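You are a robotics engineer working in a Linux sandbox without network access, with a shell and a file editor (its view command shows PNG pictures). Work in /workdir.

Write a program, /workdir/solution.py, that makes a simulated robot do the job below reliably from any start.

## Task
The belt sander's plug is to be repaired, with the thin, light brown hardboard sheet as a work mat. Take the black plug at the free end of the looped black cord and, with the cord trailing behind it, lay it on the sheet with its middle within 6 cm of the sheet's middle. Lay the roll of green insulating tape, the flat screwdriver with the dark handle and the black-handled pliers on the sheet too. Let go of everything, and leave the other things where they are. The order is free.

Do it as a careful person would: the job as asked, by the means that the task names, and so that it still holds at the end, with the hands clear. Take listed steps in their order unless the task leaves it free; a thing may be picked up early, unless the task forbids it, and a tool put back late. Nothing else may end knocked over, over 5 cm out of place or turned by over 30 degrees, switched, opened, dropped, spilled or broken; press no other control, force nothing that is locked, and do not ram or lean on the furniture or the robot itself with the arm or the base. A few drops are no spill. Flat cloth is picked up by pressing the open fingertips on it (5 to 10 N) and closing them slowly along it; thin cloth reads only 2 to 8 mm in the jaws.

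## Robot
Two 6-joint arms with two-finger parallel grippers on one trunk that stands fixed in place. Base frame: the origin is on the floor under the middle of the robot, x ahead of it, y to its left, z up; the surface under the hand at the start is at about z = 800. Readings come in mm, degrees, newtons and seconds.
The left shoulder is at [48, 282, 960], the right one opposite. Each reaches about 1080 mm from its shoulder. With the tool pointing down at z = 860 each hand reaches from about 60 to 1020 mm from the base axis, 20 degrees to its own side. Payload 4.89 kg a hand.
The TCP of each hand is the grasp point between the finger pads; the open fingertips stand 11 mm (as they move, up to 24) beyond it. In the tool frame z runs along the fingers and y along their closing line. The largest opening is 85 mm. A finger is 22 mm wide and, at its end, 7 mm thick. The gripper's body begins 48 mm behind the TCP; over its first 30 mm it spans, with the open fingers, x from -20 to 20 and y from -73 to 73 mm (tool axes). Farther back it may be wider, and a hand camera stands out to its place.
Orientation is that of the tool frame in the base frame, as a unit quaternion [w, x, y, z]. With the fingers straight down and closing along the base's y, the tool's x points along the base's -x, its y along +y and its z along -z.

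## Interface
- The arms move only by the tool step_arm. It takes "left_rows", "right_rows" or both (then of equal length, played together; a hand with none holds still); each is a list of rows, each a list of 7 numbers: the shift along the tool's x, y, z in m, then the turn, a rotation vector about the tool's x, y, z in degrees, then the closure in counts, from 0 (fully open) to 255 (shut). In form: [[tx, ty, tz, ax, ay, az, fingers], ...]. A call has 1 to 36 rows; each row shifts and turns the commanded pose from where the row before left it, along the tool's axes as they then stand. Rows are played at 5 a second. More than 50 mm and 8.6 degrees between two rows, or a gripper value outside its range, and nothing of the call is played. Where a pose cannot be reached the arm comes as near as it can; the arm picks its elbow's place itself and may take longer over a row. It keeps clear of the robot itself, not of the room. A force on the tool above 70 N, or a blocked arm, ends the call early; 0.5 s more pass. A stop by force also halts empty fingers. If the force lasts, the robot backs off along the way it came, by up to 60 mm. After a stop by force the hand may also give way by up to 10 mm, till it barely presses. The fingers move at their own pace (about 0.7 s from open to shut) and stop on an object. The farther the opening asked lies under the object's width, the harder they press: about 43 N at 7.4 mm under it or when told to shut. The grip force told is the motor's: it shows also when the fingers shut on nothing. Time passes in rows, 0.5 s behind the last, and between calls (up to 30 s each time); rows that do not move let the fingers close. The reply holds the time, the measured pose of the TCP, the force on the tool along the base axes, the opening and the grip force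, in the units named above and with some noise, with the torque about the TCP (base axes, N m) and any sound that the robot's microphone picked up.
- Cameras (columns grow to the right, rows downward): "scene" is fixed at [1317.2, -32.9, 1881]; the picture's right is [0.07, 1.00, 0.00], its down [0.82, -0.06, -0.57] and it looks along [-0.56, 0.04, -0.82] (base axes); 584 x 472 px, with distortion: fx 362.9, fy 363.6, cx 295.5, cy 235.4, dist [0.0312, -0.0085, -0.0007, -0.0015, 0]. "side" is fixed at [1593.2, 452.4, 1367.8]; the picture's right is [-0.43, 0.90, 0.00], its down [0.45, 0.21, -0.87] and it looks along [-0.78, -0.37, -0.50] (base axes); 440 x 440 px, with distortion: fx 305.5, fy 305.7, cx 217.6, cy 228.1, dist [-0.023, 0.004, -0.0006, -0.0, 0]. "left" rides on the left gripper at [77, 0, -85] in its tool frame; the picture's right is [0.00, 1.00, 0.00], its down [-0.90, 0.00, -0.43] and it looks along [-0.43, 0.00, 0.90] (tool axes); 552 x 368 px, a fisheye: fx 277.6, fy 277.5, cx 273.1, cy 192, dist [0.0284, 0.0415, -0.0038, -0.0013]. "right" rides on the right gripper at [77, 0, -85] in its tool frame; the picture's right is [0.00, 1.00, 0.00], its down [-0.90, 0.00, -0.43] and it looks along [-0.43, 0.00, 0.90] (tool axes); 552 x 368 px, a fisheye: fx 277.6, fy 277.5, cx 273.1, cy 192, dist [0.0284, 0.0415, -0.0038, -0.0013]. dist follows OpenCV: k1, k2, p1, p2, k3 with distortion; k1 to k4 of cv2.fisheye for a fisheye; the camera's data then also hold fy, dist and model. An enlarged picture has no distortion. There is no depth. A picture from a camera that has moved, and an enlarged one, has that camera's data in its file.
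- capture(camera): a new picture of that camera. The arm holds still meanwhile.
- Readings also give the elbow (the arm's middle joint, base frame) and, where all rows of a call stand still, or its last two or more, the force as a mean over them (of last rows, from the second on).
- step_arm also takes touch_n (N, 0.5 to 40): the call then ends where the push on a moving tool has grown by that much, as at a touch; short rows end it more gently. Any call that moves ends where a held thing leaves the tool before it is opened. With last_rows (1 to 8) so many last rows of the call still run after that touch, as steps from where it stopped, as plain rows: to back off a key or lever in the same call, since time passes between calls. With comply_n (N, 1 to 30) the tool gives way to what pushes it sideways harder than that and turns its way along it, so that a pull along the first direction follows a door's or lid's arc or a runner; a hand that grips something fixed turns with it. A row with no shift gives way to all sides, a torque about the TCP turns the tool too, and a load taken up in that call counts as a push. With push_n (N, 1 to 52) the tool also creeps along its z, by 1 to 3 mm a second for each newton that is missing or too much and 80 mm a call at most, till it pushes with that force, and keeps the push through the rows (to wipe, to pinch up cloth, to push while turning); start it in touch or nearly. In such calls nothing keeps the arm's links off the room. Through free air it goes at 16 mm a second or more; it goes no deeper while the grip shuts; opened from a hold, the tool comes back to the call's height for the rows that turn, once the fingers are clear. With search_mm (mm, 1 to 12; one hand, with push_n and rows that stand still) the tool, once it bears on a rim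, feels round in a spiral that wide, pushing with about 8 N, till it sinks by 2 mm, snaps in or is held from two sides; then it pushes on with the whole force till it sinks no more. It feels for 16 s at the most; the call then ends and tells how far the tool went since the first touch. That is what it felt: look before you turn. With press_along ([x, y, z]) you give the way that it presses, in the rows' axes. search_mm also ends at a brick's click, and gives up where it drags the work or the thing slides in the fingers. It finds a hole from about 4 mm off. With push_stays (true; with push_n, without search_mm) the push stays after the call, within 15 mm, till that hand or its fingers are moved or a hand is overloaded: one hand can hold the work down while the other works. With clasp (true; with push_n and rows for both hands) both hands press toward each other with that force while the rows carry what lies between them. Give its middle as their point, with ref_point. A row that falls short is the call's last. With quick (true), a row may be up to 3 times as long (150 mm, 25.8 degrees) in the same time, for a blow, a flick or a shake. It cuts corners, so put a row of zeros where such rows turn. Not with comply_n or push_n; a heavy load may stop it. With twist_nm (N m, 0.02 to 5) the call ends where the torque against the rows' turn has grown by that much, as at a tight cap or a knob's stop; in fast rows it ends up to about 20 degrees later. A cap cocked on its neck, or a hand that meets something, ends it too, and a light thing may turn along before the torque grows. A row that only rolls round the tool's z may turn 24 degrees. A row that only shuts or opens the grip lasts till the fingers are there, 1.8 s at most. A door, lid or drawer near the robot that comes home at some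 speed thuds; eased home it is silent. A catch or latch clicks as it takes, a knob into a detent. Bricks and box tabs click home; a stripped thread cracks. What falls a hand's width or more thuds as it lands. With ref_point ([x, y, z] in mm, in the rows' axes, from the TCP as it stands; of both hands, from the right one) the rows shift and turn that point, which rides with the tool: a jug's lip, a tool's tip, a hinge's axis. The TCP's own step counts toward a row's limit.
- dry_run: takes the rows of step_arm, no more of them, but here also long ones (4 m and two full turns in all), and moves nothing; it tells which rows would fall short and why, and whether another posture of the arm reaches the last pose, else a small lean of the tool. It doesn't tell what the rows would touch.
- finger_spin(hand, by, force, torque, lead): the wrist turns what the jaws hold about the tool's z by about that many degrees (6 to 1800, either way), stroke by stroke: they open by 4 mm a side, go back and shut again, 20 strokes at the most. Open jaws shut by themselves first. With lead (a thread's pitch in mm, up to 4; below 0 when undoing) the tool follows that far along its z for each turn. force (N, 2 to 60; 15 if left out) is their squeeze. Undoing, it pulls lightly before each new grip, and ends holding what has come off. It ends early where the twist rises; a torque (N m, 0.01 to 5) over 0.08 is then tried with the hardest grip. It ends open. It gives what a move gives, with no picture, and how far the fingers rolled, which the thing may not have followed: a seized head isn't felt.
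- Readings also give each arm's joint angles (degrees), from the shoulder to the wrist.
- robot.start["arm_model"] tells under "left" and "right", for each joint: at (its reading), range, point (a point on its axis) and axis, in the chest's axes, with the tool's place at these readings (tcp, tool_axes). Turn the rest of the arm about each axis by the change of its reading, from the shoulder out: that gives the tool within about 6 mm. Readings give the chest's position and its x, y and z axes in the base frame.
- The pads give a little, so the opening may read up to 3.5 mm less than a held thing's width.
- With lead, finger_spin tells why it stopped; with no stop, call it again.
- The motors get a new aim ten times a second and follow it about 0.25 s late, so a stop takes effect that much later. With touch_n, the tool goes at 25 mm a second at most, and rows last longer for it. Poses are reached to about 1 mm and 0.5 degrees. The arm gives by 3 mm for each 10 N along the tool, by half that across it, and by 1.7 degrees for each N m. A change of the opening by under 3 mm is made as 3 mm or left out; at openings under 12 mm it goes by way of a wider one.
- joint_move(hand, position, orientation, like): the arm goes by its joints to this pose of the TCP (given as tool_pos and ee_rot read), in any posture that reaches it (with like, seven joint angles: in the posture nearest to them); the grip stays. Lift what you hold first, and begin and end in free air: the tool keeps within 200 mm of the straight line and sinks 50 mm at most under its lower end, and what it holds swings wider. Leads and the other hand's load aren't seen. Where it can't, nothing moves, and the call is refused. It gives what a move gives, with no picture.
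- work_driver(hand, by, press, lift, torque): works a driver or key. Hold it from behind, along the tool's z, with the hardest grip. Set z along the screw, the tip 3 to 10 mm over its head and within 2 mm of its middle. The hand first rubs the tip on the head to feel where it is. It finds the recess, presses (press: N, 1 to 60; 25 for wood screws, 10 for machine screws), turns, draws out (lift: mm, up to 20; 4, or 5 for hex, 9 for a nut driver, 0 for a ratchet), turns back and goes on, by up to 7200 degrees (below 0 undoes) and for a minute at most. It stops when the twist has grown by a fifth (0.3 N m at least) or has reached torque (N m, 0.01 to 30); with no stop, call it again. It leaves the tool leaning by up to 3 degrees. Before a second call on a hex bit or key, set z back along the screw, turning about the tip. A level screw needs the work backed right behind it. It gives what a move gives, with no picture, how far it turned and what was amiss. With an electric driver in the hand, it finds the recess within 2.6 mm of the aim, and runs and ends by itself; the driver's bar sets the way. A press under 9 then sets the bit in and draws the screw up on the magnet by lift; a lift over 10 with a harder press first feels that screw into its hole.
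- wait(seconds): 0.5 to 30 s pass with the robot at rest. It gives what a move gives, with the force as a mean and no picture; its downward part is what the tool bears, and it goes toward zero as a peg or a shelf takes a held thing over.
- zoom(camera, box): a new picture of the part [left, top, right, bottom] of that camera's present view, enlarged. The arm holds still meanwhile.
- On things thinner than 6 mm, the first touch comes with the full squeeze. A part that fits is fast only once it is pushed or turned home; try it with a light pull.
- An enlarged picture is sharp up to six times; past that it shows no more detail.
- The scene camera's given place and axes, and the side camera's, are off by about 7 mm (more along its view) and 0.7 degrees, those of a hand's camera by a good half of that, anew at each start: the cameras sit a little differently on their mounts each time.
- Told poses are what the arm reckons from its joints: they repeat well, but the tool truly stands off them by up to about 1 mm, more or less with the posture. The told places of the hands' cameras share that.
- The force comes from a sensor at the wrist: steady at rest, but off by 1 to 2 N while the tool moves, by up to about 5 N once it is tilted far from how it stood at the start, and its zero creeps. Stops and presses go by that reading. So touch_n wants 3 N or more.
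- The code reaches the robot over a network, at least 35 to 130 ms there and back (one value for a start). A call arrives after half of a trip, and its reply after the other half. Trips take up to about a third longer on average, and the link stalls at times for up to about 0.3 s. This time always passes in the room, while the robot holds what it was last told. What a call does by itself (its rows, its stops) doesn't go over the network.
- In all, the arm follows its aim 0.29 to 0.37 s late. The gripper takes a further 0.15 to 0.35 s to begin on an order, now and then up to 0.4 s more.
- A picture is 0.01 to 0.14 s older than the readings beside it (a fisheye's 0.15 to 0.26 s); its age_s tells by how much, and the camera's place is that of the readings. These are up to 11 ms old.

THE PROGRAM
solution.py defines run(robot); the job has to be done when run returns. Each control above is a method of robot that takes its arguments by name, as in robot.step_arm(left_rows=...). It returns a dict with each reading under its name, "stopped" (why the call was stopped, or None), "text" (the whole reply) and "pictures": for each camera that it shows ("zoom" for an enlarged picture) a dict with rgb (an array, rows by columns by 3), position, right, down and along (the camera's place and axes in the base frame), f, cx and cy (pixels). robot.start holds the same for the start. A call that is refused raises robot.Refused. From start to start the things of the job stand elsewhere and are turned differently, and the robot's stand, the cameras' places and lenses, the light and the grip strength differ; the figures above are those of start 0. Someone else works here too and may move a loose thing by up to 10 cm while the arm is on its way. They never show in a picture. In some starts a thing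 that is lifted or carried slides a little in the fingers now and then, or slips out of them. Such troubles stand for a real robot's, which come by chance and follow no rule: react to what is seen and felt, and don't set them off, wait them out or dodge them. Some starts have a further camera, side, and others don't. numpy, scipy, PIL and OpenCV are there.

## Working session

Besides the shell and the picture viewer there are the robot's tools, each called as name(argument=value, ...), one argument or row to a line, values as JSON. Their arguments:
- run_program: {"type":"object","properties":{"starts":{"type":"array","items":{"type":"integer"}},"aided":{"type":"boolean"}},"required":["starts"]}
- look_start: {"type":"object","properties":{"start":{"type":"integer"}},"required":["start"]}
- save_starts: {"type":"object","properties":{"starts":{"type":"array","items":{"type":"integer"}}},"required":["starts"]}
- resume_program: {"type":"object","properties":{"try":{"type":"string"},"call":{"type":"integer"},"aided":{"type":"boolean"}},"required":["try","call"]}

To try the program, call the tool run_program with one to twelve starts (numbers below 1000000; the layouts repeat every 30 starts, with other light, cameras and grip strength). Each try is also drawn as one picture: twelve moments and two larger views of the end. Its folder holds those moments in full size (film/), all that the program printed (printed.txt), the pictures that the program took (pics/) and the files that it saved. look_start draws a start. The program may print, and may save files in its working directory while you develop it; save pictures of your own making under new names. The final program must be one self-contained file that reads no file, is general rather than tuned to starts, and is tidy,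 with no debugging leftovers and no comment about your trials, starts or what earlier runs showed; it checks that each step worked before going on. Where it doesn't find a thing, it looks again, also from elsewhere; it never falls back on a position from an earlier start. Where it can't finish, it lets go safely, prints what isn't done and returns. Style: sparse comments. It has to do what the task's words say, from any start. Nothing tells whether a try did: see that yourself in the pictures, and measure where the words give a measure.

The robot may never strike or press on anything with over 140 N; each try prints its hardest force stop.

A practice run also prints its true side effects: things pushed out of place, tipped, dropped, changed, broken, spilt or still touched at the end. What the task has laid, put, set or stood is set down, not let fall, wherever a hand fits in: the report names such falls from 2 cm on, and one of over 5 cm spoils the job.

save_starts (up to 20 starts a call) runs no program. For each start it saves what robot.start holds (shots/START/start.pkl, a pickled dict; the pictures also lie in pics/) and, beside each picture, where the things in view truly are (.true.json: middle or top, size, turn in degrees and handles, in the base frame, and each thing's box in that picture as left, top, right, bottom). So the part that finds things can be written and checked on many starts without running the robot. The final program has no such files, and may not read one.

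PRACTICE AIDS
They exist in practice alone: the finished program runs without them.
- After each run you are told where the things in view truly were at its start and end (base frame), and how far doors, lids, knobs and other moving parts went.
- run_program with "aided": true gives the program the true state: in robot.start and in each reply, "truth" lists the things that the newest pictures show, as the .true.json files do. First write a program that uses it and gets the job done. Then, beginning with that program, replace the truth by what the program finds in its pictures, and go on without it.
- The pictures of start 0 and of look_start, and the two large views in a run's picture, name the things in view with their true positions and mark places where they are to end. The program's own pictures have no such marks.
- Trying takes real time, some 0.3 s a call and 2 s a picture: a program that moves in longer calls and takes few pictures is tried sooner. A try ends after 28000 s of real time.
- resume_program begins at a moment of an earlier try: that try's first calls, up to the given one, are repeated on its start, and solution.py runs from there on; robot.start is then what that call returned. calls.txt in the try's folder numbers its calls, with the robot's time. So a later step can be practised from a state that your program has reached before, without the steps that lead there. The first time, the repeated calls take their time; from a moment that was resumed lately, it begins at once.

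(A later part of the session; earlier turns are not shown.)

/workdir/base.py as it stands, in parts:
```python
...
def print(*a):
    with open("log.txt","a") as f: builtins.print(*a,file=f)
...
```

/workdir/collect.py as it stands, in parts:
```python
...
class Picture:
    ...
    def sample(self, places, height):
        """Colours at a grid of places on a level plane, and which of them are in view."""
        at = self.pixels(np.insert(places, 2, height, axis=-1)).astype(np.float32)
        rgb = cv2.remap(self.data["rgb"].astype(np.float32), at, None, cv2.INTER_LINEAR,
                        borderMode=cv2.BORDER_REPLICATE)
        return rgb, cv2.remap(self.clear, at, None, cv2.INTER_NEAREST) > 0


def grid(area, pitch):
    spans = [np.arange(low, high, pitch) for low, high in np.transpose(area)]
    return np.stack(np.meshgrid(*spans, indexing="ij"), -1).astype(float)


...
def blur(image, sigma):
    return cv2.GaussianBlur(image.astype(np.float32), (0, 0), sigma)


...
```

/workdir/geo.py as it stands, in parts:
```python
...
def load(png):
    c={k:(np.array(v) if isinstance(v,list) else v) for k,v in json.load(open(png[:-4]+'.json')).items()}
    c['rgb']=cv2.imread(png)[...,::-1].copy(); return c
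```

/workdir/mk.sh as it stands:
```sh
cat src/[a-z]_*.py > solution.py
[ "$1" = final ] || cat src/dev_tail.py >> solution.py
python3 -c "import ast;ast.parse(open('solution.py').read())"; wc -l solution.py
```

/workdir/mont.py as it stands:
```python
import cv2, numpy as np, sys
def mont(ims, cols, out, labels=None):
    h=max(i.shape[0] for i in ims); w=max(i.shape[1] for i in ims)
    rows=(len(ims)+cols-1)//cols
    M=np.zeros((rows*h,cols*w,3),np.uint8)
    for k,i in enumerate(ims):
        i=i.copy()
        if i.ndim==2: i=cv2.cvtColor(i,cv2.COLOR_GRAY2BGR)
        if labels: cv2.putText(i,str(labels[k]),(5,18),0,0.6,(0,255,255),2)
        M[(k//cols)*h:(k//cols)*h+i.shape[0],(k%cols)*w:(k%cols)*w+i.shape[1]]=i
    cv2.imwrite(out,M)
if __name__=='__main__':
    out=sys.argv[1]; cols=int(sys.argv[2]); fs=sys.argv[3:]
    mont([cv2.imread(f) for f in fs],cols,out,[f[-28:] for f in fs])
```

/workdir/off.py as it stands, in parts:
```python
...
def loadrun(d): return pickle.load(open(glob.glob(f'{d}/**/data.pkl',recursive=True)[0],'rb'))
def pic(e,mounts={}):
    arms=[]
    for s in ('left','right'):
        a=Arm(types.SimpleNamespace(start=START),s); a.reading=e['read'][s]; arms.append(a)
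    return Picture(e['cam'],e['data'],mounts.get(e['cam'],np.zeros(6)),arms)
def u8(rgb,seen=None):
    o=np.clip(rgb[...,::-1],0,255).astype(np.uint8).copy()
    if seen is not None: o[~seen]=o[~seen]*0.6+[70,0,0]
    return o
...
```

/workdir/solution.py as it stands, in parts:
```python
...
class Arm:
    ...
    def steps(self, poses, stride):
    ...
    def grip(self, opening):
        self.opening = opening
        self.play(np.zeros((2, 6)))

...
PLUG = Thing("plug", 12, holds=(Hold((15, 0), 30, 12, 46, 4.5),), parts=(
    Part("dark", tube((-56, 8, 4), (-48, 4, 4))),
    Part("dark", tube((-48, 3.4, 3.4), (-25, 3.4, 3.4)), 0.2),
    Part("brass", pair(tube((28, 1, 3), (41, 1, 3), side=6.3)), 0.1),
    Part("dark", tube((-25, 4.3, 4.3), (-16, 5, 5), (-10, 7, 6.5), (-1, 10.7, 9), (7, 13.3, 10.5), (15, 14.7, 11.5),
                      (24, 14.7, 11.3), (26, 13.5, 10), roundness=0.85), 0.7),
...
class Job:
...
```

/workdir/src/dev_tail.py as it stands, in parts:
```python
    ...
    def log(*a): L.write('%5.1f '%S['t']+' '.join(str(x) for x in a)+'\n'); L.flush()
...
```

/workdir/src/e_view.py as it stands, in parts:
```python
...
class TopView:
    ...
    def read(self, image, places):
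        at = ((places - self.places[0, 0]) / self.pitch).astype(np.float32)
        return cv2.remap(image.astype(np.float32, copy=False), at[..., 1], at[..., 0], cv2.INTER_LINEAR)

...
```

```bash
cd /workdir; cat > rep.py <<'E'
exec(open('off.py').read())
import re,collections
ims=[];lab=[];st=collections.defaultdict(list)
if not os.path.exists('my/bagref.png'):
    D=loadrun('runs/010_start1'); m,z=pickle.load(open('runs/010_start1/cal.pkl','rb')); P=np.array([957,-457.]); G=P+grid([[-260,-420],[220,200]],1.6); rgb=np.zeros(G.shape[:2]+(3,))
    for e in D:
        if e['tag'][0]=='tile': r,s=pic(e,m).sample(G,815); rgb[s]=r[s]
    cv2.imwrite('my/bagref.png',u8(rgb*1.4))
ref=cv2.imread('my/bagref.png'); mk=cv2.morphologyEx((blur(ref[...,2],1)-blur(ref[...,0],1)<14).astype(np.uint8),cv2.MORPH_OPEN,np.ones((9,9),np.uint8)); n,lb=cv2.connectedComponents(mk)
cs=cv2.findContours((lb==lb[int(337/1.6),int(235/1.6)]).astype(np.uint8),cv2.RETR_EXTERNAL,cv2.CHAIN_APPROX_NONE)[0]
for d in sorted(glob.glob('runs/%s_*'%sys.argv[1]),key=lambda d:int(d.split('start')[1])):
    f=glob.glob(d+'/**/log.txt',recursive=True)
    if not f: continue
    for l in open(f[0]):
        if 'END' in l or ('SEE' in l and 'False' in l): print(d[9:],l.strip())
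        g=re.search(r'SEE (\w+) (\w+) (\d) z(\d+) True ([\d.]+)/([\d.]+)',l)
        if g: st[g[1],'survey' if g[3]!='1' else 'near' if g[2][0]=='s' else 'high' if int(g[4])>1040 else 'low'].append((float(g[5]),float(g[6])))
    f=glob.glob(d+'/**/bag.png',recursive=True)
    if f: ims.append(cv2.drawContours(cv2.imread(f[0]),cs,-1,(0,255,0),1)); lab.append(d[9:])
print(' | '.join('%s %s %.2f/%.2f'%(*k,min(a for a,b in v),max(b for a,b in v)) for k,v in sorted(st.items())))
mont(ims,4,'my/a.png',lab)
E
python3 rep.py 013; grep -A45 "PLAN plug" $(find runs/013_start9 -name log.txt) | head -62 | cut -c1-150 | sed 's/ M \[[^]]*\]//'
```

```text
start1 215.5 END plug off 13 plie 36 scre 39 tape 34 sheet moved [0. 0. 0.]
start2 240.5 END plug off 5 plie 38 scre 38 tape 39 sheet moved [0. 0. 0.]
start4 300.5 END plug off 1 plie 38 scre 37 tape 36 sheet moved [0. 0. 0.]
start5 215.2 END plug off 3 plie 30 scre 37 tape 46 sheet moved [0. 0. 0.]
start6 318.9 END plug off 3 plie 31 scre 46 tape 36 sheet moved [0. 0. 0.]
start8 222.8 END plug off 36 plie 40 scre 41 tape 36 sheet moved [0. 0. 0.]
start9 329.1 END plug off 4 plie 38 scre 40 tape 48 sheet moved [0. 0. 0.]
start11 223.8 END plug off 2 plie 39 scre 35 tape 43 sheet moved [0. 0. 0.]
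start12 227.9 END plug off 26 plie 45 scre 28 tape 36 sheet moved [0. 0. 0.]
pliers high 0.81/0.00 | pliers low 0.67/0.00 | pliers near 0.77/0.00 | pliers survey 0.67/0.24 | plug high 0.47/0.31 | plug low 0.43/0.29 | plug near 0.70/0.41 | plug survey 0.47/0.50 | screwdriver high 0.55/0.23 | screwdriver low 0.56/0.22 | screwdriver near 0.79/0.38 | screwdriver survey 0.46/0.48 | sheet near 0.60/0.00 | sheet survey 0.72/0.26 | tape high 0.89/0.00 | tape low 0.80/0.00 | tape near 0.82/0.00 | tape survey 0.82/0.03
 69.2 PLAN plug right 30 [ 962. -396.  829.   73.    1.    4.] pitch/roll [ 4. -0.] goal [832.  41.  73.] bench 800.3
102.9   r 15  [ 962. -400.  884.] gap 85.1 F [-0.  0.  0.] 
102.9 SEE plug right 1 z965 True 0.54/0.20 [ 956. -409.   73.] err [-2. -0.  1.]
105.5   r 3  [ 958. -399.  874.] gap 46.4 F [0. 0. 0.] 
108.4   r 10 T [ 961. -396.  830.] gap 46.4 F [0. 0. 0.] 
110.3   r 2  [ 962. -396.  831.] gap 30.8 F [ 2. -0.  3.] 
112.7   r 36  [ 980. -466.  985.] gap 0.0 F [ 0.  0. -1.] STOP row 8 (right hand): the held thing left the tool heard: thud
112.7       moved belt sander plug [987.0, -443.0, 812.0] -30.0 89
112.7 PRINT Setback with the plug: the right hand did not arrive: stopped in row 8 (right hand): the held thing left the tool; the commanded pose is n
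114.6   r 5  [ 979. -466. 1050.] gap 0.0 F [ 1. -0. -0.] 
118.0   r 12  [ 945. -465. 1048.] gap 0.0 F [ 1.  0. -0.] 
118.0 SEE plug right 1 z1123 True 0.79/0.15 [ 986. -445.   61.] err [-2.  0.  1.]
118.0 PLAN plug right 30 [ 991. -435.  830.   61.    6.   10.] pitch/roll [12.  0.] goal [832.  41.  61.] bench 800.3
122.4   r 13  [ 986. -445.  884.] gap 84.7 F [ 0. -0.  0.] 
122.4 SEE plug right 1 z952 True 0.44/0.13 [ 986. -443.   61.] err [-0.  1.  1.]
124.9   r 3  [ 987. -441.  874.] gap 46.0 F [1. 0. 0.] 
127.7   r 10 T [ 991. -433.  831.] gap 46.0 F [-0.  0.  1.] 
130.2   r 2  [ 991. -433.  831.] gap 30.8 F [-0.  0.  0.] 
132.1   r 36  [1003. -469.  929.] gap 0.0 F [ 0. -0.  0.] STOP row 6 (right hand): the held thing left the tool
132.1       moved belt sander plug [987.0, -439.0, 812.0] -28.0 89
132.1 PRINT Setback with the plug: the right hand did not arrive: stopped in row 6 (right hand): the held thing left the tool; the commanded pose is n
134.4   r 7  [1003. -469. 1051.] gap 0.0 F [ 0. -0. -0.] 
137.2   r 10  [ 960. -467. 1046.] gap 0.0 F [ 0.  0. -0.] 
137.2 SEE plug right 1 z1117 True 0.59/0.12 [ 987. -441.   62.] err [-1. -1. -0.]
137.2 PLAN plug right 30 [ 992. -431.  830.   62.    6.   11.] pitch/roll [12.  0.] goal [832.  41.  62.] bench 800.3
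141.8   r 13  [ 987. -441.  884.] gap 84.7 F [0. 0. 0.] 
141.8 SEE plug right 1 z952 True 0.50/0.15 [ 987. -440.   62.] err [-1. -0. -0.]
144.2   r 3  [ 988. -438.  874.] gap 46.0 F [-0.  0.  0.] 
147.0   r 9 T [ 992. -430.  830.] gap 46.0 F [0. 0. 0.] 
149.0   r 2  [ 992. -430.  830.] gap 30.8 F [0. 0. 0.] 
157.1   r 36  [ 927. -297. 1410.] gap 30.8 F [ 1. -2. -1.] 
157.1       moved belt sander plug [936.0, -305.0, 1391.0] -41.0 115
165.3   r 36  [836.  50. 871.] gap 30.8 F [1. 1. 0.] 
165.3       moved belt sander plug [831.0, 40.0, 852.0] -28.0 90
167.6   r 7 T [837.  50. 840.] gap 30.8 F [0. 0. 0.] 
167.6       moved belt sander plug [832.0, 41.0, 821.0] -28.0 90
169.9   r 8 T [837.  51. 834.] gap 30.8 F [0. 0. 1.] STOP row 8 (right hand): touch
169.9       moved belt sander plug [833.0, 41.0, 816.0] -28.0 90
171.6   r 2  [837.  51. 834.] gap 46.4 F [0. 0. 0.] 
171.6       moved belt sander plug [832.0, 46.0, 816.0] -38.0 88
173.6   r 6  [832.  40. 888.] gap 46.4 F [ 0.  0. -0.] 
176.3   r 9  [ 832.   42. 1050.] gap 46.0 F [ 0.  0. -1.] 
180.8   r 18  [ 401. -521. 1099.] gap 85.1 F [ 0.  1. -0.] 
180.8 SEE sheet scene 1 z1793 True 0.89/0.00 [833.  41.  28.] err [-1.  2.  0.]
180.8 SEE plug scene 1 z1793 True 0.81/0.08 [832.  46.  53.] err [-0.  0.  1.]
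186.7   l 16  [ 977.  405. 1042.] gap 85.1 F [0. 1. 0.] 
186.7 SEE pliers left 1 z1110 True 0.81/0.00 [1038.  404.  225.] err [-0.  2.  1.]
186.7 PLAN pliers left 50 [1031.  397.  824.   45.   17.   17.] pitch/roll [24. -0.] goal [863. 161. 210.] bench 800.3
192.1   l 12  [1015.  383.  875.] gap 85.1 F [ 1.  0. -0.] 
192.1 SEE pliers left 1 z925 True 0.67/0.00 [1039.  407.  225.] err [-3.  1.  1.]
194.7   l 3  [1019.  386.  865.] gap 68.4 F [1. 1. 0.] 
197.3   l 9 T [1033.  399.  824.] gap 68.4 F [1. 1. 1.] 
199.8   l 2  [1032.  399.  825.] gap 48.6 F [2. 0. 0.] 
204.5   l 19  [855. 156. 863.] gap 48.6 F [ 1.  0. -2.] 
204.5       moved pliers [857.0, 166.0, 846.0] -149.0 1
206.7   l 6 T [854. 156. 834.] gap 48.6 F [ 1.  0. -1.] 
206.7       moved pliers [856.0, 167.0, 816.0] -149.0 1
208.8   l 8 T [855. 156. 829.] gap 48.6 F [ 0. -0. -1.] STOP row 7 (left hand): touch
208.8       moved pliers [857.0, 166.0, 812.0] -149.0 1
210.5   l 2  [855. 156. 829.] gap 68.0 F [ 1. -0.  0.] 
212.5   l 6  [835. 144. 879.] gap 68.0 F [1. 0. 0.] 
215.2   l 9  [ 836.  144. 1050.] gap 68.0 F [0. 0. 0.] 
```

View /workdir/my/a.png

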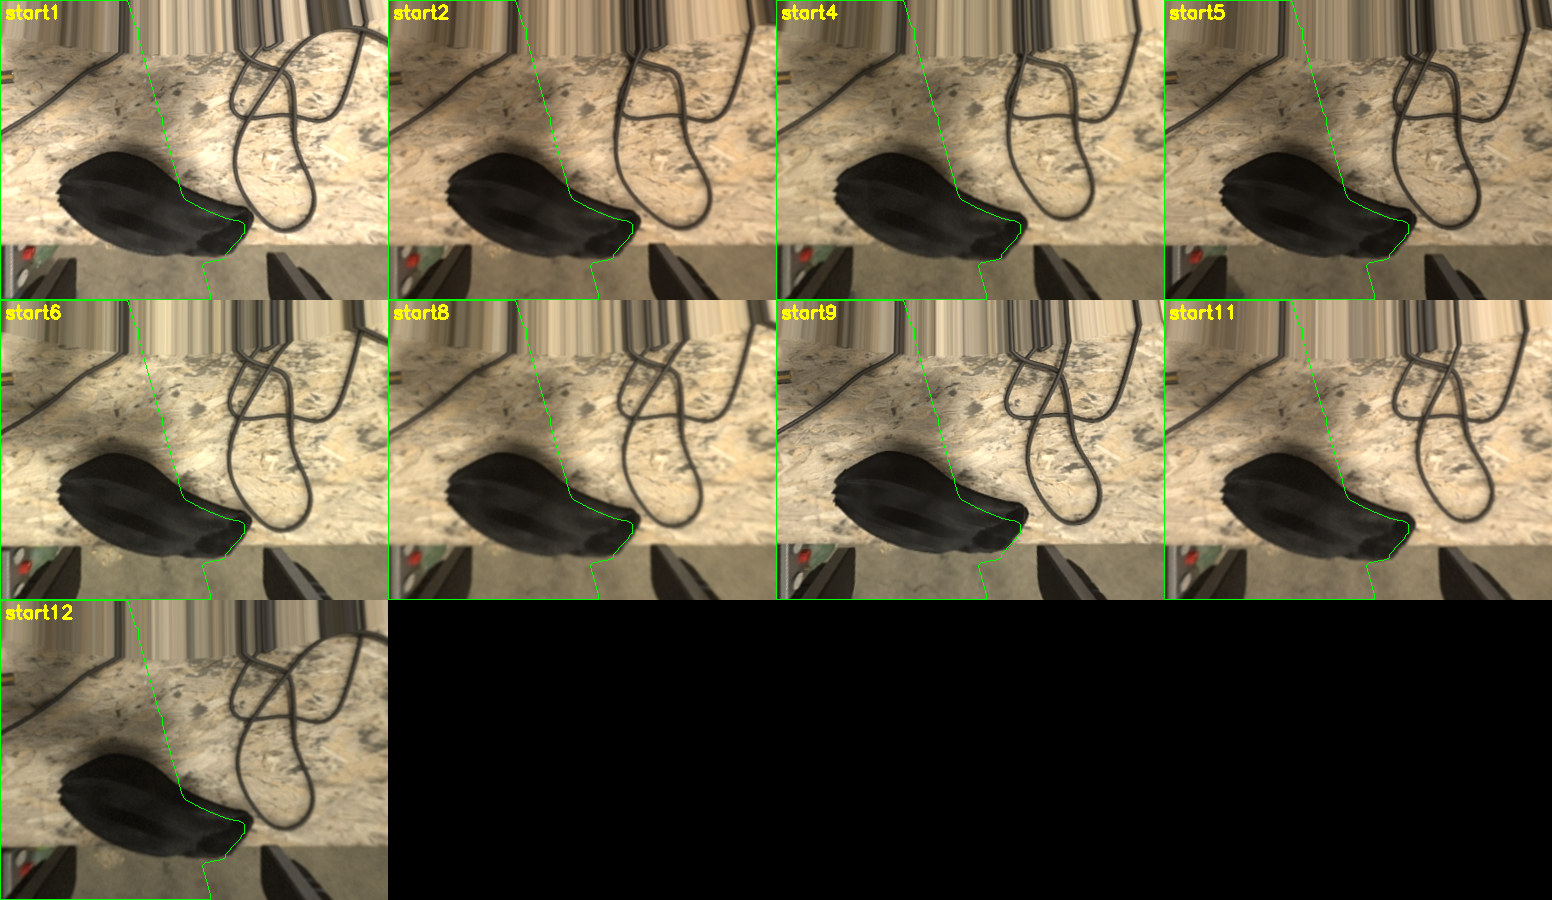

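```bash
cd /workdir && cat > src/drop_tail.py <<'E'


_run2=run
_DROP={(803,-34):7,(943,25):9,(841,61):11,(722,-26):14,(861,48):18,(859,104):23,(902,94):30,(762,97):38,(910,157):46,(876,44):54}
def run(robot):
    c=[t for t in robot.start['truth'] if t['name']=='hardboard panel'][0]['centre']; k=[_DROP[int(c[0]),int(c[1])]]
    play=Arm.play
    def play2(self,steps,**o):
        if k and len(steps)>50 and self.opening==0:
            n=k[0]; st=play(self,steps[:n])
            if st: return st
            k.pop(); self.grip(45); self.grip(0); play(self,steps[n:n+2]); return 'dropped on purpose at row %d'%n
        return play(self,steps,**o)
    Arm.play=play2
    done=Job.is_done
    Job.is_done=lambda self,th: th is not PLUG or done(self,th)
    globals()['MOST_TRIES']=3
    _run2(robot)
E
sh mk.sh; cat src/drop_tail.py >> solution.py; sed -i "s#runs/010_start1'#runs/010_start30'#; s#runs/010_start1/cal#runs/010_start30/cal#; s/P=np.array(\[957,-457.\])/P=np.array([907,-507.])/; s/blur(ref\[...,2\],1)-blur(ref\[...,0\],1)<14/blur(ref[...,2],1)<62/" rep.py; rm my/bagref.png
```

```text
932 solution.py
```

run_program(
  starts=[30,31,32,34,35,36,38,41,42,47],
  aided=true,
)

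```text
start 30: the simulator could not run this start; take another

start 31: the program ran to its end; ended at 154 s after 55 calls; force stops 0; side effects: none; picture: runs/014_start31/film.png
truly, at the start (base frame, mm): belt sander plug middle [957.0, -457.0, 812.0], turned -18.0 degrees; hardboard panel middle [943.0, 25.0, 802.0], turned 99.0 degrees; insulating tape middle [688.0, 198.0, 809.0], turned -82.0 degrees; flat screwdriver middle [453.0, -31.0, 813.0], turned 50.0 degrees; pliers middle [994.0, 459.0, 808.0], turned 7.0 degrees; knotty offcut middle [360.0, -500.0, 806.0], turned 90.0 degrees; plain offcut middle [360.0, -850.0, 807.0], turned 90.0 degrees; brad nailer middle [636.0, -821.0, 826.0], turned 0.0 degrees; nailer trigger middle [623.0, -787.0, 829.0], slid to -0.0 (shut 0.0, open 7.0); marker cap middle [741.0, -608.0, 809.0], turned -103.0 degrees; short mitred rail middle [634.0, 519.0, 819.0], turned -172.0 degrees; marker pen middle [749.0, -675.0, 808.0], turned -102.0 degrees; short mitred rail middle [630.0, 523.0, 806.0], turned -172.0 degrees; safety tip middle [760.0, -732.0, 823.0], slid to -0.0 (shut 0.0, open 5.0); nailer magazine middle [713.0, -834.0, 827.0], slid to 0.0 (shut 0.0, open 140.0)
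truly, at the end (base frame, mm): belt sander plug middle [919.0, 18.0, 816.0], turned -25.0 degrees; hardboard panel middle [943.0, 25.0, 802.0], turned 99.0 degrees; insulating tape middle [688.0, 198.0, 809.0], turned -82.0 degrees; flat screwdriver middle [453.0, -31.0, 813.0], turned 50.0 degrees; pliers middle [994.0, 459.0, 808.0], turned 7.0 degrees; knotty offcut middle [360.0, -500.0, 806.0], turned 90.0 degrees; claw hammer middle [326.0, 613.0, 813.0], turned 90.0 degrees; short mitred rail middle [634.0, 519.0, 819.0], turned -172.0 degrees; short mitred rail middle [630.0, 523.0, 806.0], turned -172.0 degrees; plain offcut middle [360.0, -850.0, 807.0], turned 90.0 degrees; brad nailer middle [636.0, -821.0, 826.0], turned 0.0 degrees; nailer trigger middle [623.0, -787.0, 829.0], slid to -0.0 (shut 0.0, open 7.0); front paper clamp middle [719.0, 660.0, 819.0], turned to -0.0 degrees (shut 0.0, open 70.0)
truly, parts that move: nailer trigger slides from 0 (shut) to 7 (open) mm: -0 at the start, -0 to -0 on the way, -0 at the end; safety tip slides from 0 (shut) to 5 (open) mm: -0 at the start, -0 to -0 on the way, -0 at the end; nailer magazine slides from 0 (shut) to 140 (open) mm: 0 at the start, 0 to 0 on the way, 0 at the end; front paper clamp turns from 0 (shut) to 70 (open) degrees: -0 at the start, -0 to -0 on the way, -0 at the end
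Setback with the plug: the right hand did not arrive: dropped on purpose at row 9.
Everything lies on the sheet.

start 32: the program ran to its end; ended at 123 s after 56 calls; force stops 0; side effects: none; picture: runs/014_start32/film.png
truly, at the start (base frame, mm): belt sander plug middle [957.0, -357.0, 812.0], turned -18.0 degrees; hardboard panel middle [841.0, 61.0, 802.0], turned -168.0 degrees; insulating tape middle [640.0, 443.0, 809.0], turned -2.0 degrees; flat screwdriver middle [492.0, 214.0, 813.0], turned 134.0 degrees; pliers middle [996.0, 595.0, 808.0], turned 66.0 degrees; short mitred rail middle [634.0, 619.0, 819.0], turned -172.0 degrees; short mitred rail middle [630.0, 623.0, 806.0], turned -172.0 degrees; pencil middle [811.0, 591.0, 804.0], turned 103.0 degrees
truly, at the end (base frame, mm): belt sander plug middle [838.0, 75.0, 816.0], turned -35.0 degrees; hardboard panel middle [841.0, 61.0, 802.0], turned -168.0 degrees; insulating tape middle [640.0, 443.0, 809.0], turned -2.0 degrees; flat screwdriver middle [492.0, 214.0, 813.0], turned 134.0 degrees; pliers middle [996.0, 595.0, 808.0], turned 66.0 degrees; knotty offcut middle [360.0, -400.0, 806.0], turned 90.0 degrees; plain offcut middle [360.0, -750.0, 807.0], turned 90.0 degrees; short mitred rail middle [634.0, 619.0, 819.0], turned -172.0 degrees; brad nailer middle [636.0, -721.0, 826.0], turned 0.0 degrees; short mitred rail middle [630.0, 623.0, 806.0], turned -172.0 degrees; nailer trigger middle [623.0, -687.0, 829.0], slid to -0.0 (shut 0.0, open 7.0); claw hammer middle [326.0, 713.0, 813.0], turned 90.0 degrees; marker cap middle [739.0, -508.0, 809.0], turned -171.0 degrees
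truly, parts that move: nailer trigger slides from 0 (shut) to 7 (open) mm: -0 at the start, -0 to -0 on the way, -0 at the end; safety tip slides from 0 (shut) to 5 (open) mm: -0 at the start, -0 to -0 on the way, -0 at the end; nailer magazine slides from 0 (shut) to 140 (open) mm: 0 at the start, 0 to 0 on the way, 0 at the end
Setback with the plug: the right hand did not arrive: dropped on purpose at row 11.
Everything lies on the sheet.

start 34: the program ran to its end; ended at 126 s after 55 calls; force stops 0; side effects: none; picture: runs/014_start34/film.png
truly, at the start (base frame, mm): belt sander plug middle [957.0, -457.0, 812.0], turned -18.0 degrees; hardboard panel middle [722.0, -26.0, 802.0], turned -19.0 degrees; insulating tape middle [721.0, 363.0, 809.0], turned -89.0 degrees; flat screwdriver middle [339.0, 77.0, 813.0], turned 162.0 degrees; pliers middle [993.0, 301.0, 808.0], turned 83.0 degrees; short mitred rail middle [634.0, 519.0, 819.0], turned -172.0 degrees; short mitred rail middle [630.0, 523.0, 806.0], turned -172.0 degrees; pencil middle [811.0, 491.0, 804.0], turned 103.0 degrees; front paper clamp middle [719.0, 660.0, 819.0], turned to -0.0 degrees (shut 0.0, open 70.0); sheet sander switch middle [769.0, 763.0, 969.0], slid to 0.0 (shut 0.0, open 10.0)
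truly, at the end (base frame, mm): belt sander plug middle [722.0, -28.0, 816.0], turned -17.0 degrees; hardboard panel middle [722.0, -26.0, 802.0], turned -19.0 degrees; insulating tape middle [721.0, 363.0, 809.0], turned -89.0 degrees; flat screwdriver middle [339.0, 77.0, 813.0], turned 162.0 degrees; pliers middle [993.0, 301.0, 808.0], turned 83.0 degrees; knotty offcut middle [360.0, -500.0, 806.0], turned 90.0 degrees; claw hammer middle [326.0, 613.0, 813.0], turned 90.0 degrees; short mitred rail middle [634.0, 519.0, 819.0], turned -172.0 degrees; short mitred rail middle [630.0, 523.0, 806.0], turned -172.0 degrees; plain offcut middle [360.0, -850.0, 807.0], turned 90.0 degrees; brad nailer middle [636.0, -821.0, 826.0], turned 0.0 degrees; nailer trigger middle [623.0, -787.0, 829.0], slid to -0.0 (shut 0.0, open 7.0); front paper clamp middle [719.0, 660.0, 819.0], turned to -0.0 degrees (shut 0.0, open 70.0)
truly, parts that move: front paper clamp turns from 0 (shut) to 70 (open) degrees: -0 at the start, -0 to -0 on the way, -0 at the end; sheet sander switch slides from 0 (shut) to 10 (open) mm: 0 at the start, 0 to 0 on the way, 0 at the end; nailer trigger slides from 0 (shut) to 7 (open) mm: -0 at the start, -0 to -0 on the way, -0 at the end; safety tip slides from 0 (shut) to 5 (open) mm: -0 at the start, -0 to -0 on the way, -0 at the end; nailer magazine slides from 0 (shut) to 140 (open) mm: 0 at the start, 0 to 0 on the way, 0 at the end
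Setback with the plug: the right hand did not arrive: dropped on purpose at row 14.
Everything lies on the sheet.

start 35: the program ran to its end; ended at 184 s after 83 calls; force stops 0; side effects: belt sander plug was dropped, not set down; belt sander plug was let fall 34 cm into its place; picture: runs/014_start35/film.png
truly, at the start (base frame, mm): belt sander plug middle [957.0, -407.0, 812.0], turned -18.0 degrees; hardboard panel middle [861.0, 48.0, 802.0], turned 96.0 degrees; insulating tape middle [618.0, 323.0, 809.0], turned 114.0 degrees; flat screwdriver middle [317.0, 110.0, 813.0], turned -114.0 degrees; pliers middle [822.0, 404.0, 808.0], turned 167.0 degrees; short mitred rail middle [634.0, 569.0, 819.0], turned -172.0 degrees; short mitred rail middle [630.0, 573.0, 806.0], turned -172.0 degrees; belt sander cord middle [840.0, -481.0, 808.0]
truly, at the end (base frame, mm): belt sander plug middle [1072.0, -483.0, 842.0], turned -50.0 degrees; hardboard panel middle [861.0, 48.0, 802.0], turned 96.0 degrees; insulating tape middle [618.0, 323.0, 809.0], turned 114.0 degrees; flat screwdriver middle [317.0, 110.0, 813.0], turned -114.0 degrees; pliers middle [822.0, 404.0, 808.0], turned 167.0 degrees; knotty offcut middle [360.0, -450.0, 806.0], turned 90.0 degrees; short mitred rail middle [634.0, 569.0, 819.0], turned -172.0 degrees; claw hammer middle [326.0, 663.0, 813.0], turned 90.0 degrees; short mitred rail middle [630.0, 573.0, 806.0], turned -172.0 degrees; plain offcut middle [360.0, -800.0, 807.0], turned 90.0 degrees; brad nailer middle [636.0, -771.0, 826.0], turned 0.0 degrees; nailer trigger middle [623.0, -737.0, 829.0], slid to -0.0 (shut 0.0, open 7.0)
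truly, parts that move: nailer trigger slides from 0 (shut) to 7 (open) mm: -0 at the start, -0 to -0 on the way, -0 at the end; safety tip slides from 0 (shut) to 5 (open) mm: -0 at the start, -0 to -0 on the way, -0 at the end; nailer magazine slides from 0 (shut) to 140 (open) mm: 0 at the start, 0 to 0 on the way, 0 at the end; coupler sleeve slides from 0 (shut) to 5 (open) mm: -0 at the start, -0 to -0 on the way, -0 at the end; magazine catch slides from 0 (shut) to 4 (open) mm: -0 at the start, -0 to -0 on the way, -0 at the end
Setback with the plug: the right hand did not arrive: stopped in row 5 (right hand): the held thing left the tool; the commanded pose is now the measured one.
Setback with the plug: the right hand did not arrive: dropped on purpose at row 18.
Setback with the plug: the plug is no longer under the hand.
Not laid on the sheet: plug.

start 36: the program ran to its end; ended at 121 s after 54 calls; force stops 0; side effects: none; picture: runs/014_start36/film.png
truly, at the start (base frame, mm): belt sander plug middle [907.0, -357.0, 812.0], turned -18.0 degrees; hardboard panel middle [859.0, 104.0, 802.0], turned -83.0 degrees; insulating tape middle [656.0, 453.0, 809.0], turned 151.0 degrees; flat screwdriver middle [352.0, 174.0, 813.0], turned 49.0 degrees; pliers middle [947.0, 650.0, 808.0], turned 141.0 degrees
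truly, at the end (base frame, mm): belt sander plug middle [861.0, 98.0, 816.0], turned -23.0 degrees; hardboard panel middle [859.0, 104.0, 802.0], turned -83.0 degrees; insulating tape middle [656.0, 453.0, 809.0], turned 151.0 degrees; flat screwdriver middle [352.0, 174.0, 813.0], turned 49.0 degrees; pliers middle [947.0, 650.0, 808.0], turned 141.0 degrees; knotty offcut middle [310.0, -400.0, 806.0], turned 90.0 degrees; short mitred rail middle [584.0, 619.0, 819.0], turned -172.0 degrees; brad nailer middle [586.0, -721.0, 826.0], turned 0.0 degrees; short mitred rail middle [580.0, 623.0, 806.0], turned -172.0 degrees; plain offcut middle [310.0, -750.0, 807.0], turned 90.0 degrees; marker cap middle [692.0, -508.0, 809.0], turned 0.0 degrees; claw hammer middle [276.0, 713.0, 813.0], turned 90.0 degrees; marker pen middle [700.0, -575.0, 808.0], turned 0.0 degrees; safety tip middle [710.0, -632.0, 823.0], slid to -0.0 (shut 0.0, open 5.0); nailer magazine middle [663.0, -734.0, 827.0], slid to 0.0 (shut 0.0, open 140.0)
truly, parts that move: safety tip slides from 0 (shut) to 5 (open) mm: -0 at the start, -0 to -0 on the way, -0 at the end; nailer magazine slides from 0 (shut) to 140 (open) mm: 0 at the start, 0 to 0 on the way, 0 at the end; nailer trigger slides from 0 (shut) to 7 (open) mm: -0 at the start, -0 to -0 on the way, -0 at the end
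Setback with the plug: the right hand did not arrive: dropped on purpose at row 23.
Everything lies on the sheet.

start 38: the program ran to its end; ended at 166 s after 55 calls; force stops 0; side effects: none; picture: runs/014_start38/film.png
truly, at the start (base frame, mm): belt sander plug middle [957.0, -407.0, 812.0], turned -18.0 degrees; hardboard panel middle [902.0, 94.0, 802.0], turned 157.0 degrees; insulating tape middle [677.0, 442.0, 809.0], turned 30.0 degrees; flat screwdriver middle [505.0, 220.0, 813.0], turned -38.0 degrees; pliers middle [973.0, 575.0, 808.0], turned -131.0 degrees; short mitred rail middle [634.0, 569.0, 819.0], turned -172.0 degrees; short mitred rail middle [630.0, 573.0, 806.0], turned -172.0 degrees; pencil middle [811.0, 541.0, 804.0], turned 103.0 degrees; front paper clamp middle [719.0, 710.0, 819.0], turned to -0.0 degrees (shut 0.0, open 70.0); sheet sander switch middle [769.0, 813.0, 969.0], slid to 0.0 (shut 0.0, open 10.0)
truly, at the end (base frame, mm): belt sander plug middle [886.0, 90.0, 816.0], turned -38.0 degrees; hardboard panel middle [902.0, 94.0, 802.0], turned 157.0 degrees; insulating tape middle [677.0, 442.0, 809.0], turned 30.0 degrees; flat screwdriver middle [505.0, 220.0, 813.0], turned -38.0 degrees; pliers middle [973.0, 575.0, 808.0], turned -131.0 degrees; knotty offcut middle [360.0, -450.0, 806.0], turned 90.0 degrees; short mitred rail middle [634.0, 569.0, 819.0], turned -172.0 degrees; claw hammer middle [326.0, 663.0, 813.0], turned 90.0 degrees; short mitred rail middle [630.0, 573.0, 806.0], turned -172.0 degrees; plain offcut middle [360.0, -800.0, 807.0], turned 90.0 degrees; brad nailer middle [636.0, -771.0, 826.0], turned 0.0 degrees; nailer trigger middle [623.0, -737.0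, 829.0], slid to -0.0 (shut 0.0, open 7.0)
truly, parts that move: front paper clamp turns from 0 (shut) to 70 (open) degrees: -0 at the start, -0 to -0 on the way, -0 at the end; sheet sander switch slides from 0 (shut) to 10 (open) mm: 0 at the start, 0 to 0 on the way, 0 at the end; nailer trigger slides from 0 (shut) to 7 (open) mm: -0 at the start, -0 to -0 on the way, -0 at the end; safety tip slides from 0 (shut) to 5 (open) mm: -0 at the start, -0 to -0 on the way, -0 at the end; nailer magazine slides from 0 (shut) to 140 (open) mm: 0 at the start, 0 to 0 on the way, 0 at the end
Setback with the plug: the right hand did not arrive: dropped on purpose at row 30.
Everything lies on the sheet.

start 41: the simulator could not run this start; take another

start 42: the program ran to its end; ended at 180 s after 62 calls; force stops 0; side effects: none; picture: runs/014_start42/film.png
truly, at the start (base frame, mm): belt sander plug middle [907.0, -357.0, 812.0], turned -18.0 degrees; hardboard panel middle [910.0, 157.0, 802.0], turned -89.0 degrees; insulating tape middle [693.0, 423.0, 809.0], turned -21.0 degrees; flat screwdriver middle [513.0, 86.0, 813.0], turned -140.0 degrees; pliers middle [946.0, 645.0, 808.0], turned 97.0 degrees; short mitred rail middle [584.0, 619.0, 819.0], turned -172.0 degrees; short mitred rail middle [580.0, 623.0, 806.0], turned -172.0 degrees; pencil middle [761.0, 591.0, 804.0], turned 103.0 degrees; front paper clamp middle [669.0, 760.0, 819.0], turned to -0.0 degrees (shut 0.0, open 70.0); sheet sander switch middle [719.0, 863.0, 969.0], slid to 0.0 (shut 0.0, open 10.0)
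truly, at the end (base frame, mm): belt sander plug middle [895.0, 147.0, 816.0], turned -53.0 degrees; hardboard panel middle [910.0, 157.0, 802.0], turned -89.0 degrees; insulating tape middle [693.0, 423.0, 809.0], turned -21.0 degrees; flat screwdriver middle [513.0, 86.0, 813.0], turned -140.0 degrees; pliers middle [946.0, 645.0, 808.0], turned 97.0 degrees; knotty offcut middle [310.0, -400.0, 806.0], turned 90.0 degrees; short mitred rail middle [584.0, 619.0, 819.0], turned -172.0 degrees; short mitred rail middle [580.0, 623.0, 806.0], turned -172.0 degrees; brad nailer middle [586.0, -721.0, 826.0], turned 0.0 degrees; nailer trigger middle [573.0, -687.0, 829.0], slid to -0.0 (shut 0.0, open 7.0); plain offcut middle [310.0, -750.0, 807.0], turned 90.0 degrees; marker cap middle [692.0, -508.0, 809.0], turned 1.0 degrees; claw hammer middle [276.0, 713.0, 813.0], turned 90.0 degrees; marker pen middle [700.0, -575.0, 808.0], turned 1.0 degrees; safety tip middle [710.0, -632.0, 823.0], slid to -0.0 (shut 0.0, open 5.0); nailer magazine middle [663.0, -734.0, 827.0], slid to 0.0 (shut 0.0, open 140.0)
truly, parts that move: front paper clamp turns from 0 (shut) to 70 (open) degrees: -0 at the start, -0 to -0 on the way, -0 at the end; sheet sander switch slides from 0 (shut) to 10 (open) mm: 0 at the start, 0 to 0 on the way, 0 at the end; nailer trigger slides from 0 (shut) to 7 (open) mm: -0 at the start, -0 to -0 on the way, -0 at the end; safety tip slides from 0 (shut) to 5 (open) mm: -0 at the start, -0 to -0 on the way, -0 at the end; nailer magazine slides from 0 (shut) to 140 (open) mm: 0 at the start, 0 to 0 on the way, 0 at the end
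Setback with the plug: the right hand did not arrive: dropped on purpose at row 46.
Everything lies on the sheet.

start 47: the simulator could not run this start; take another
```

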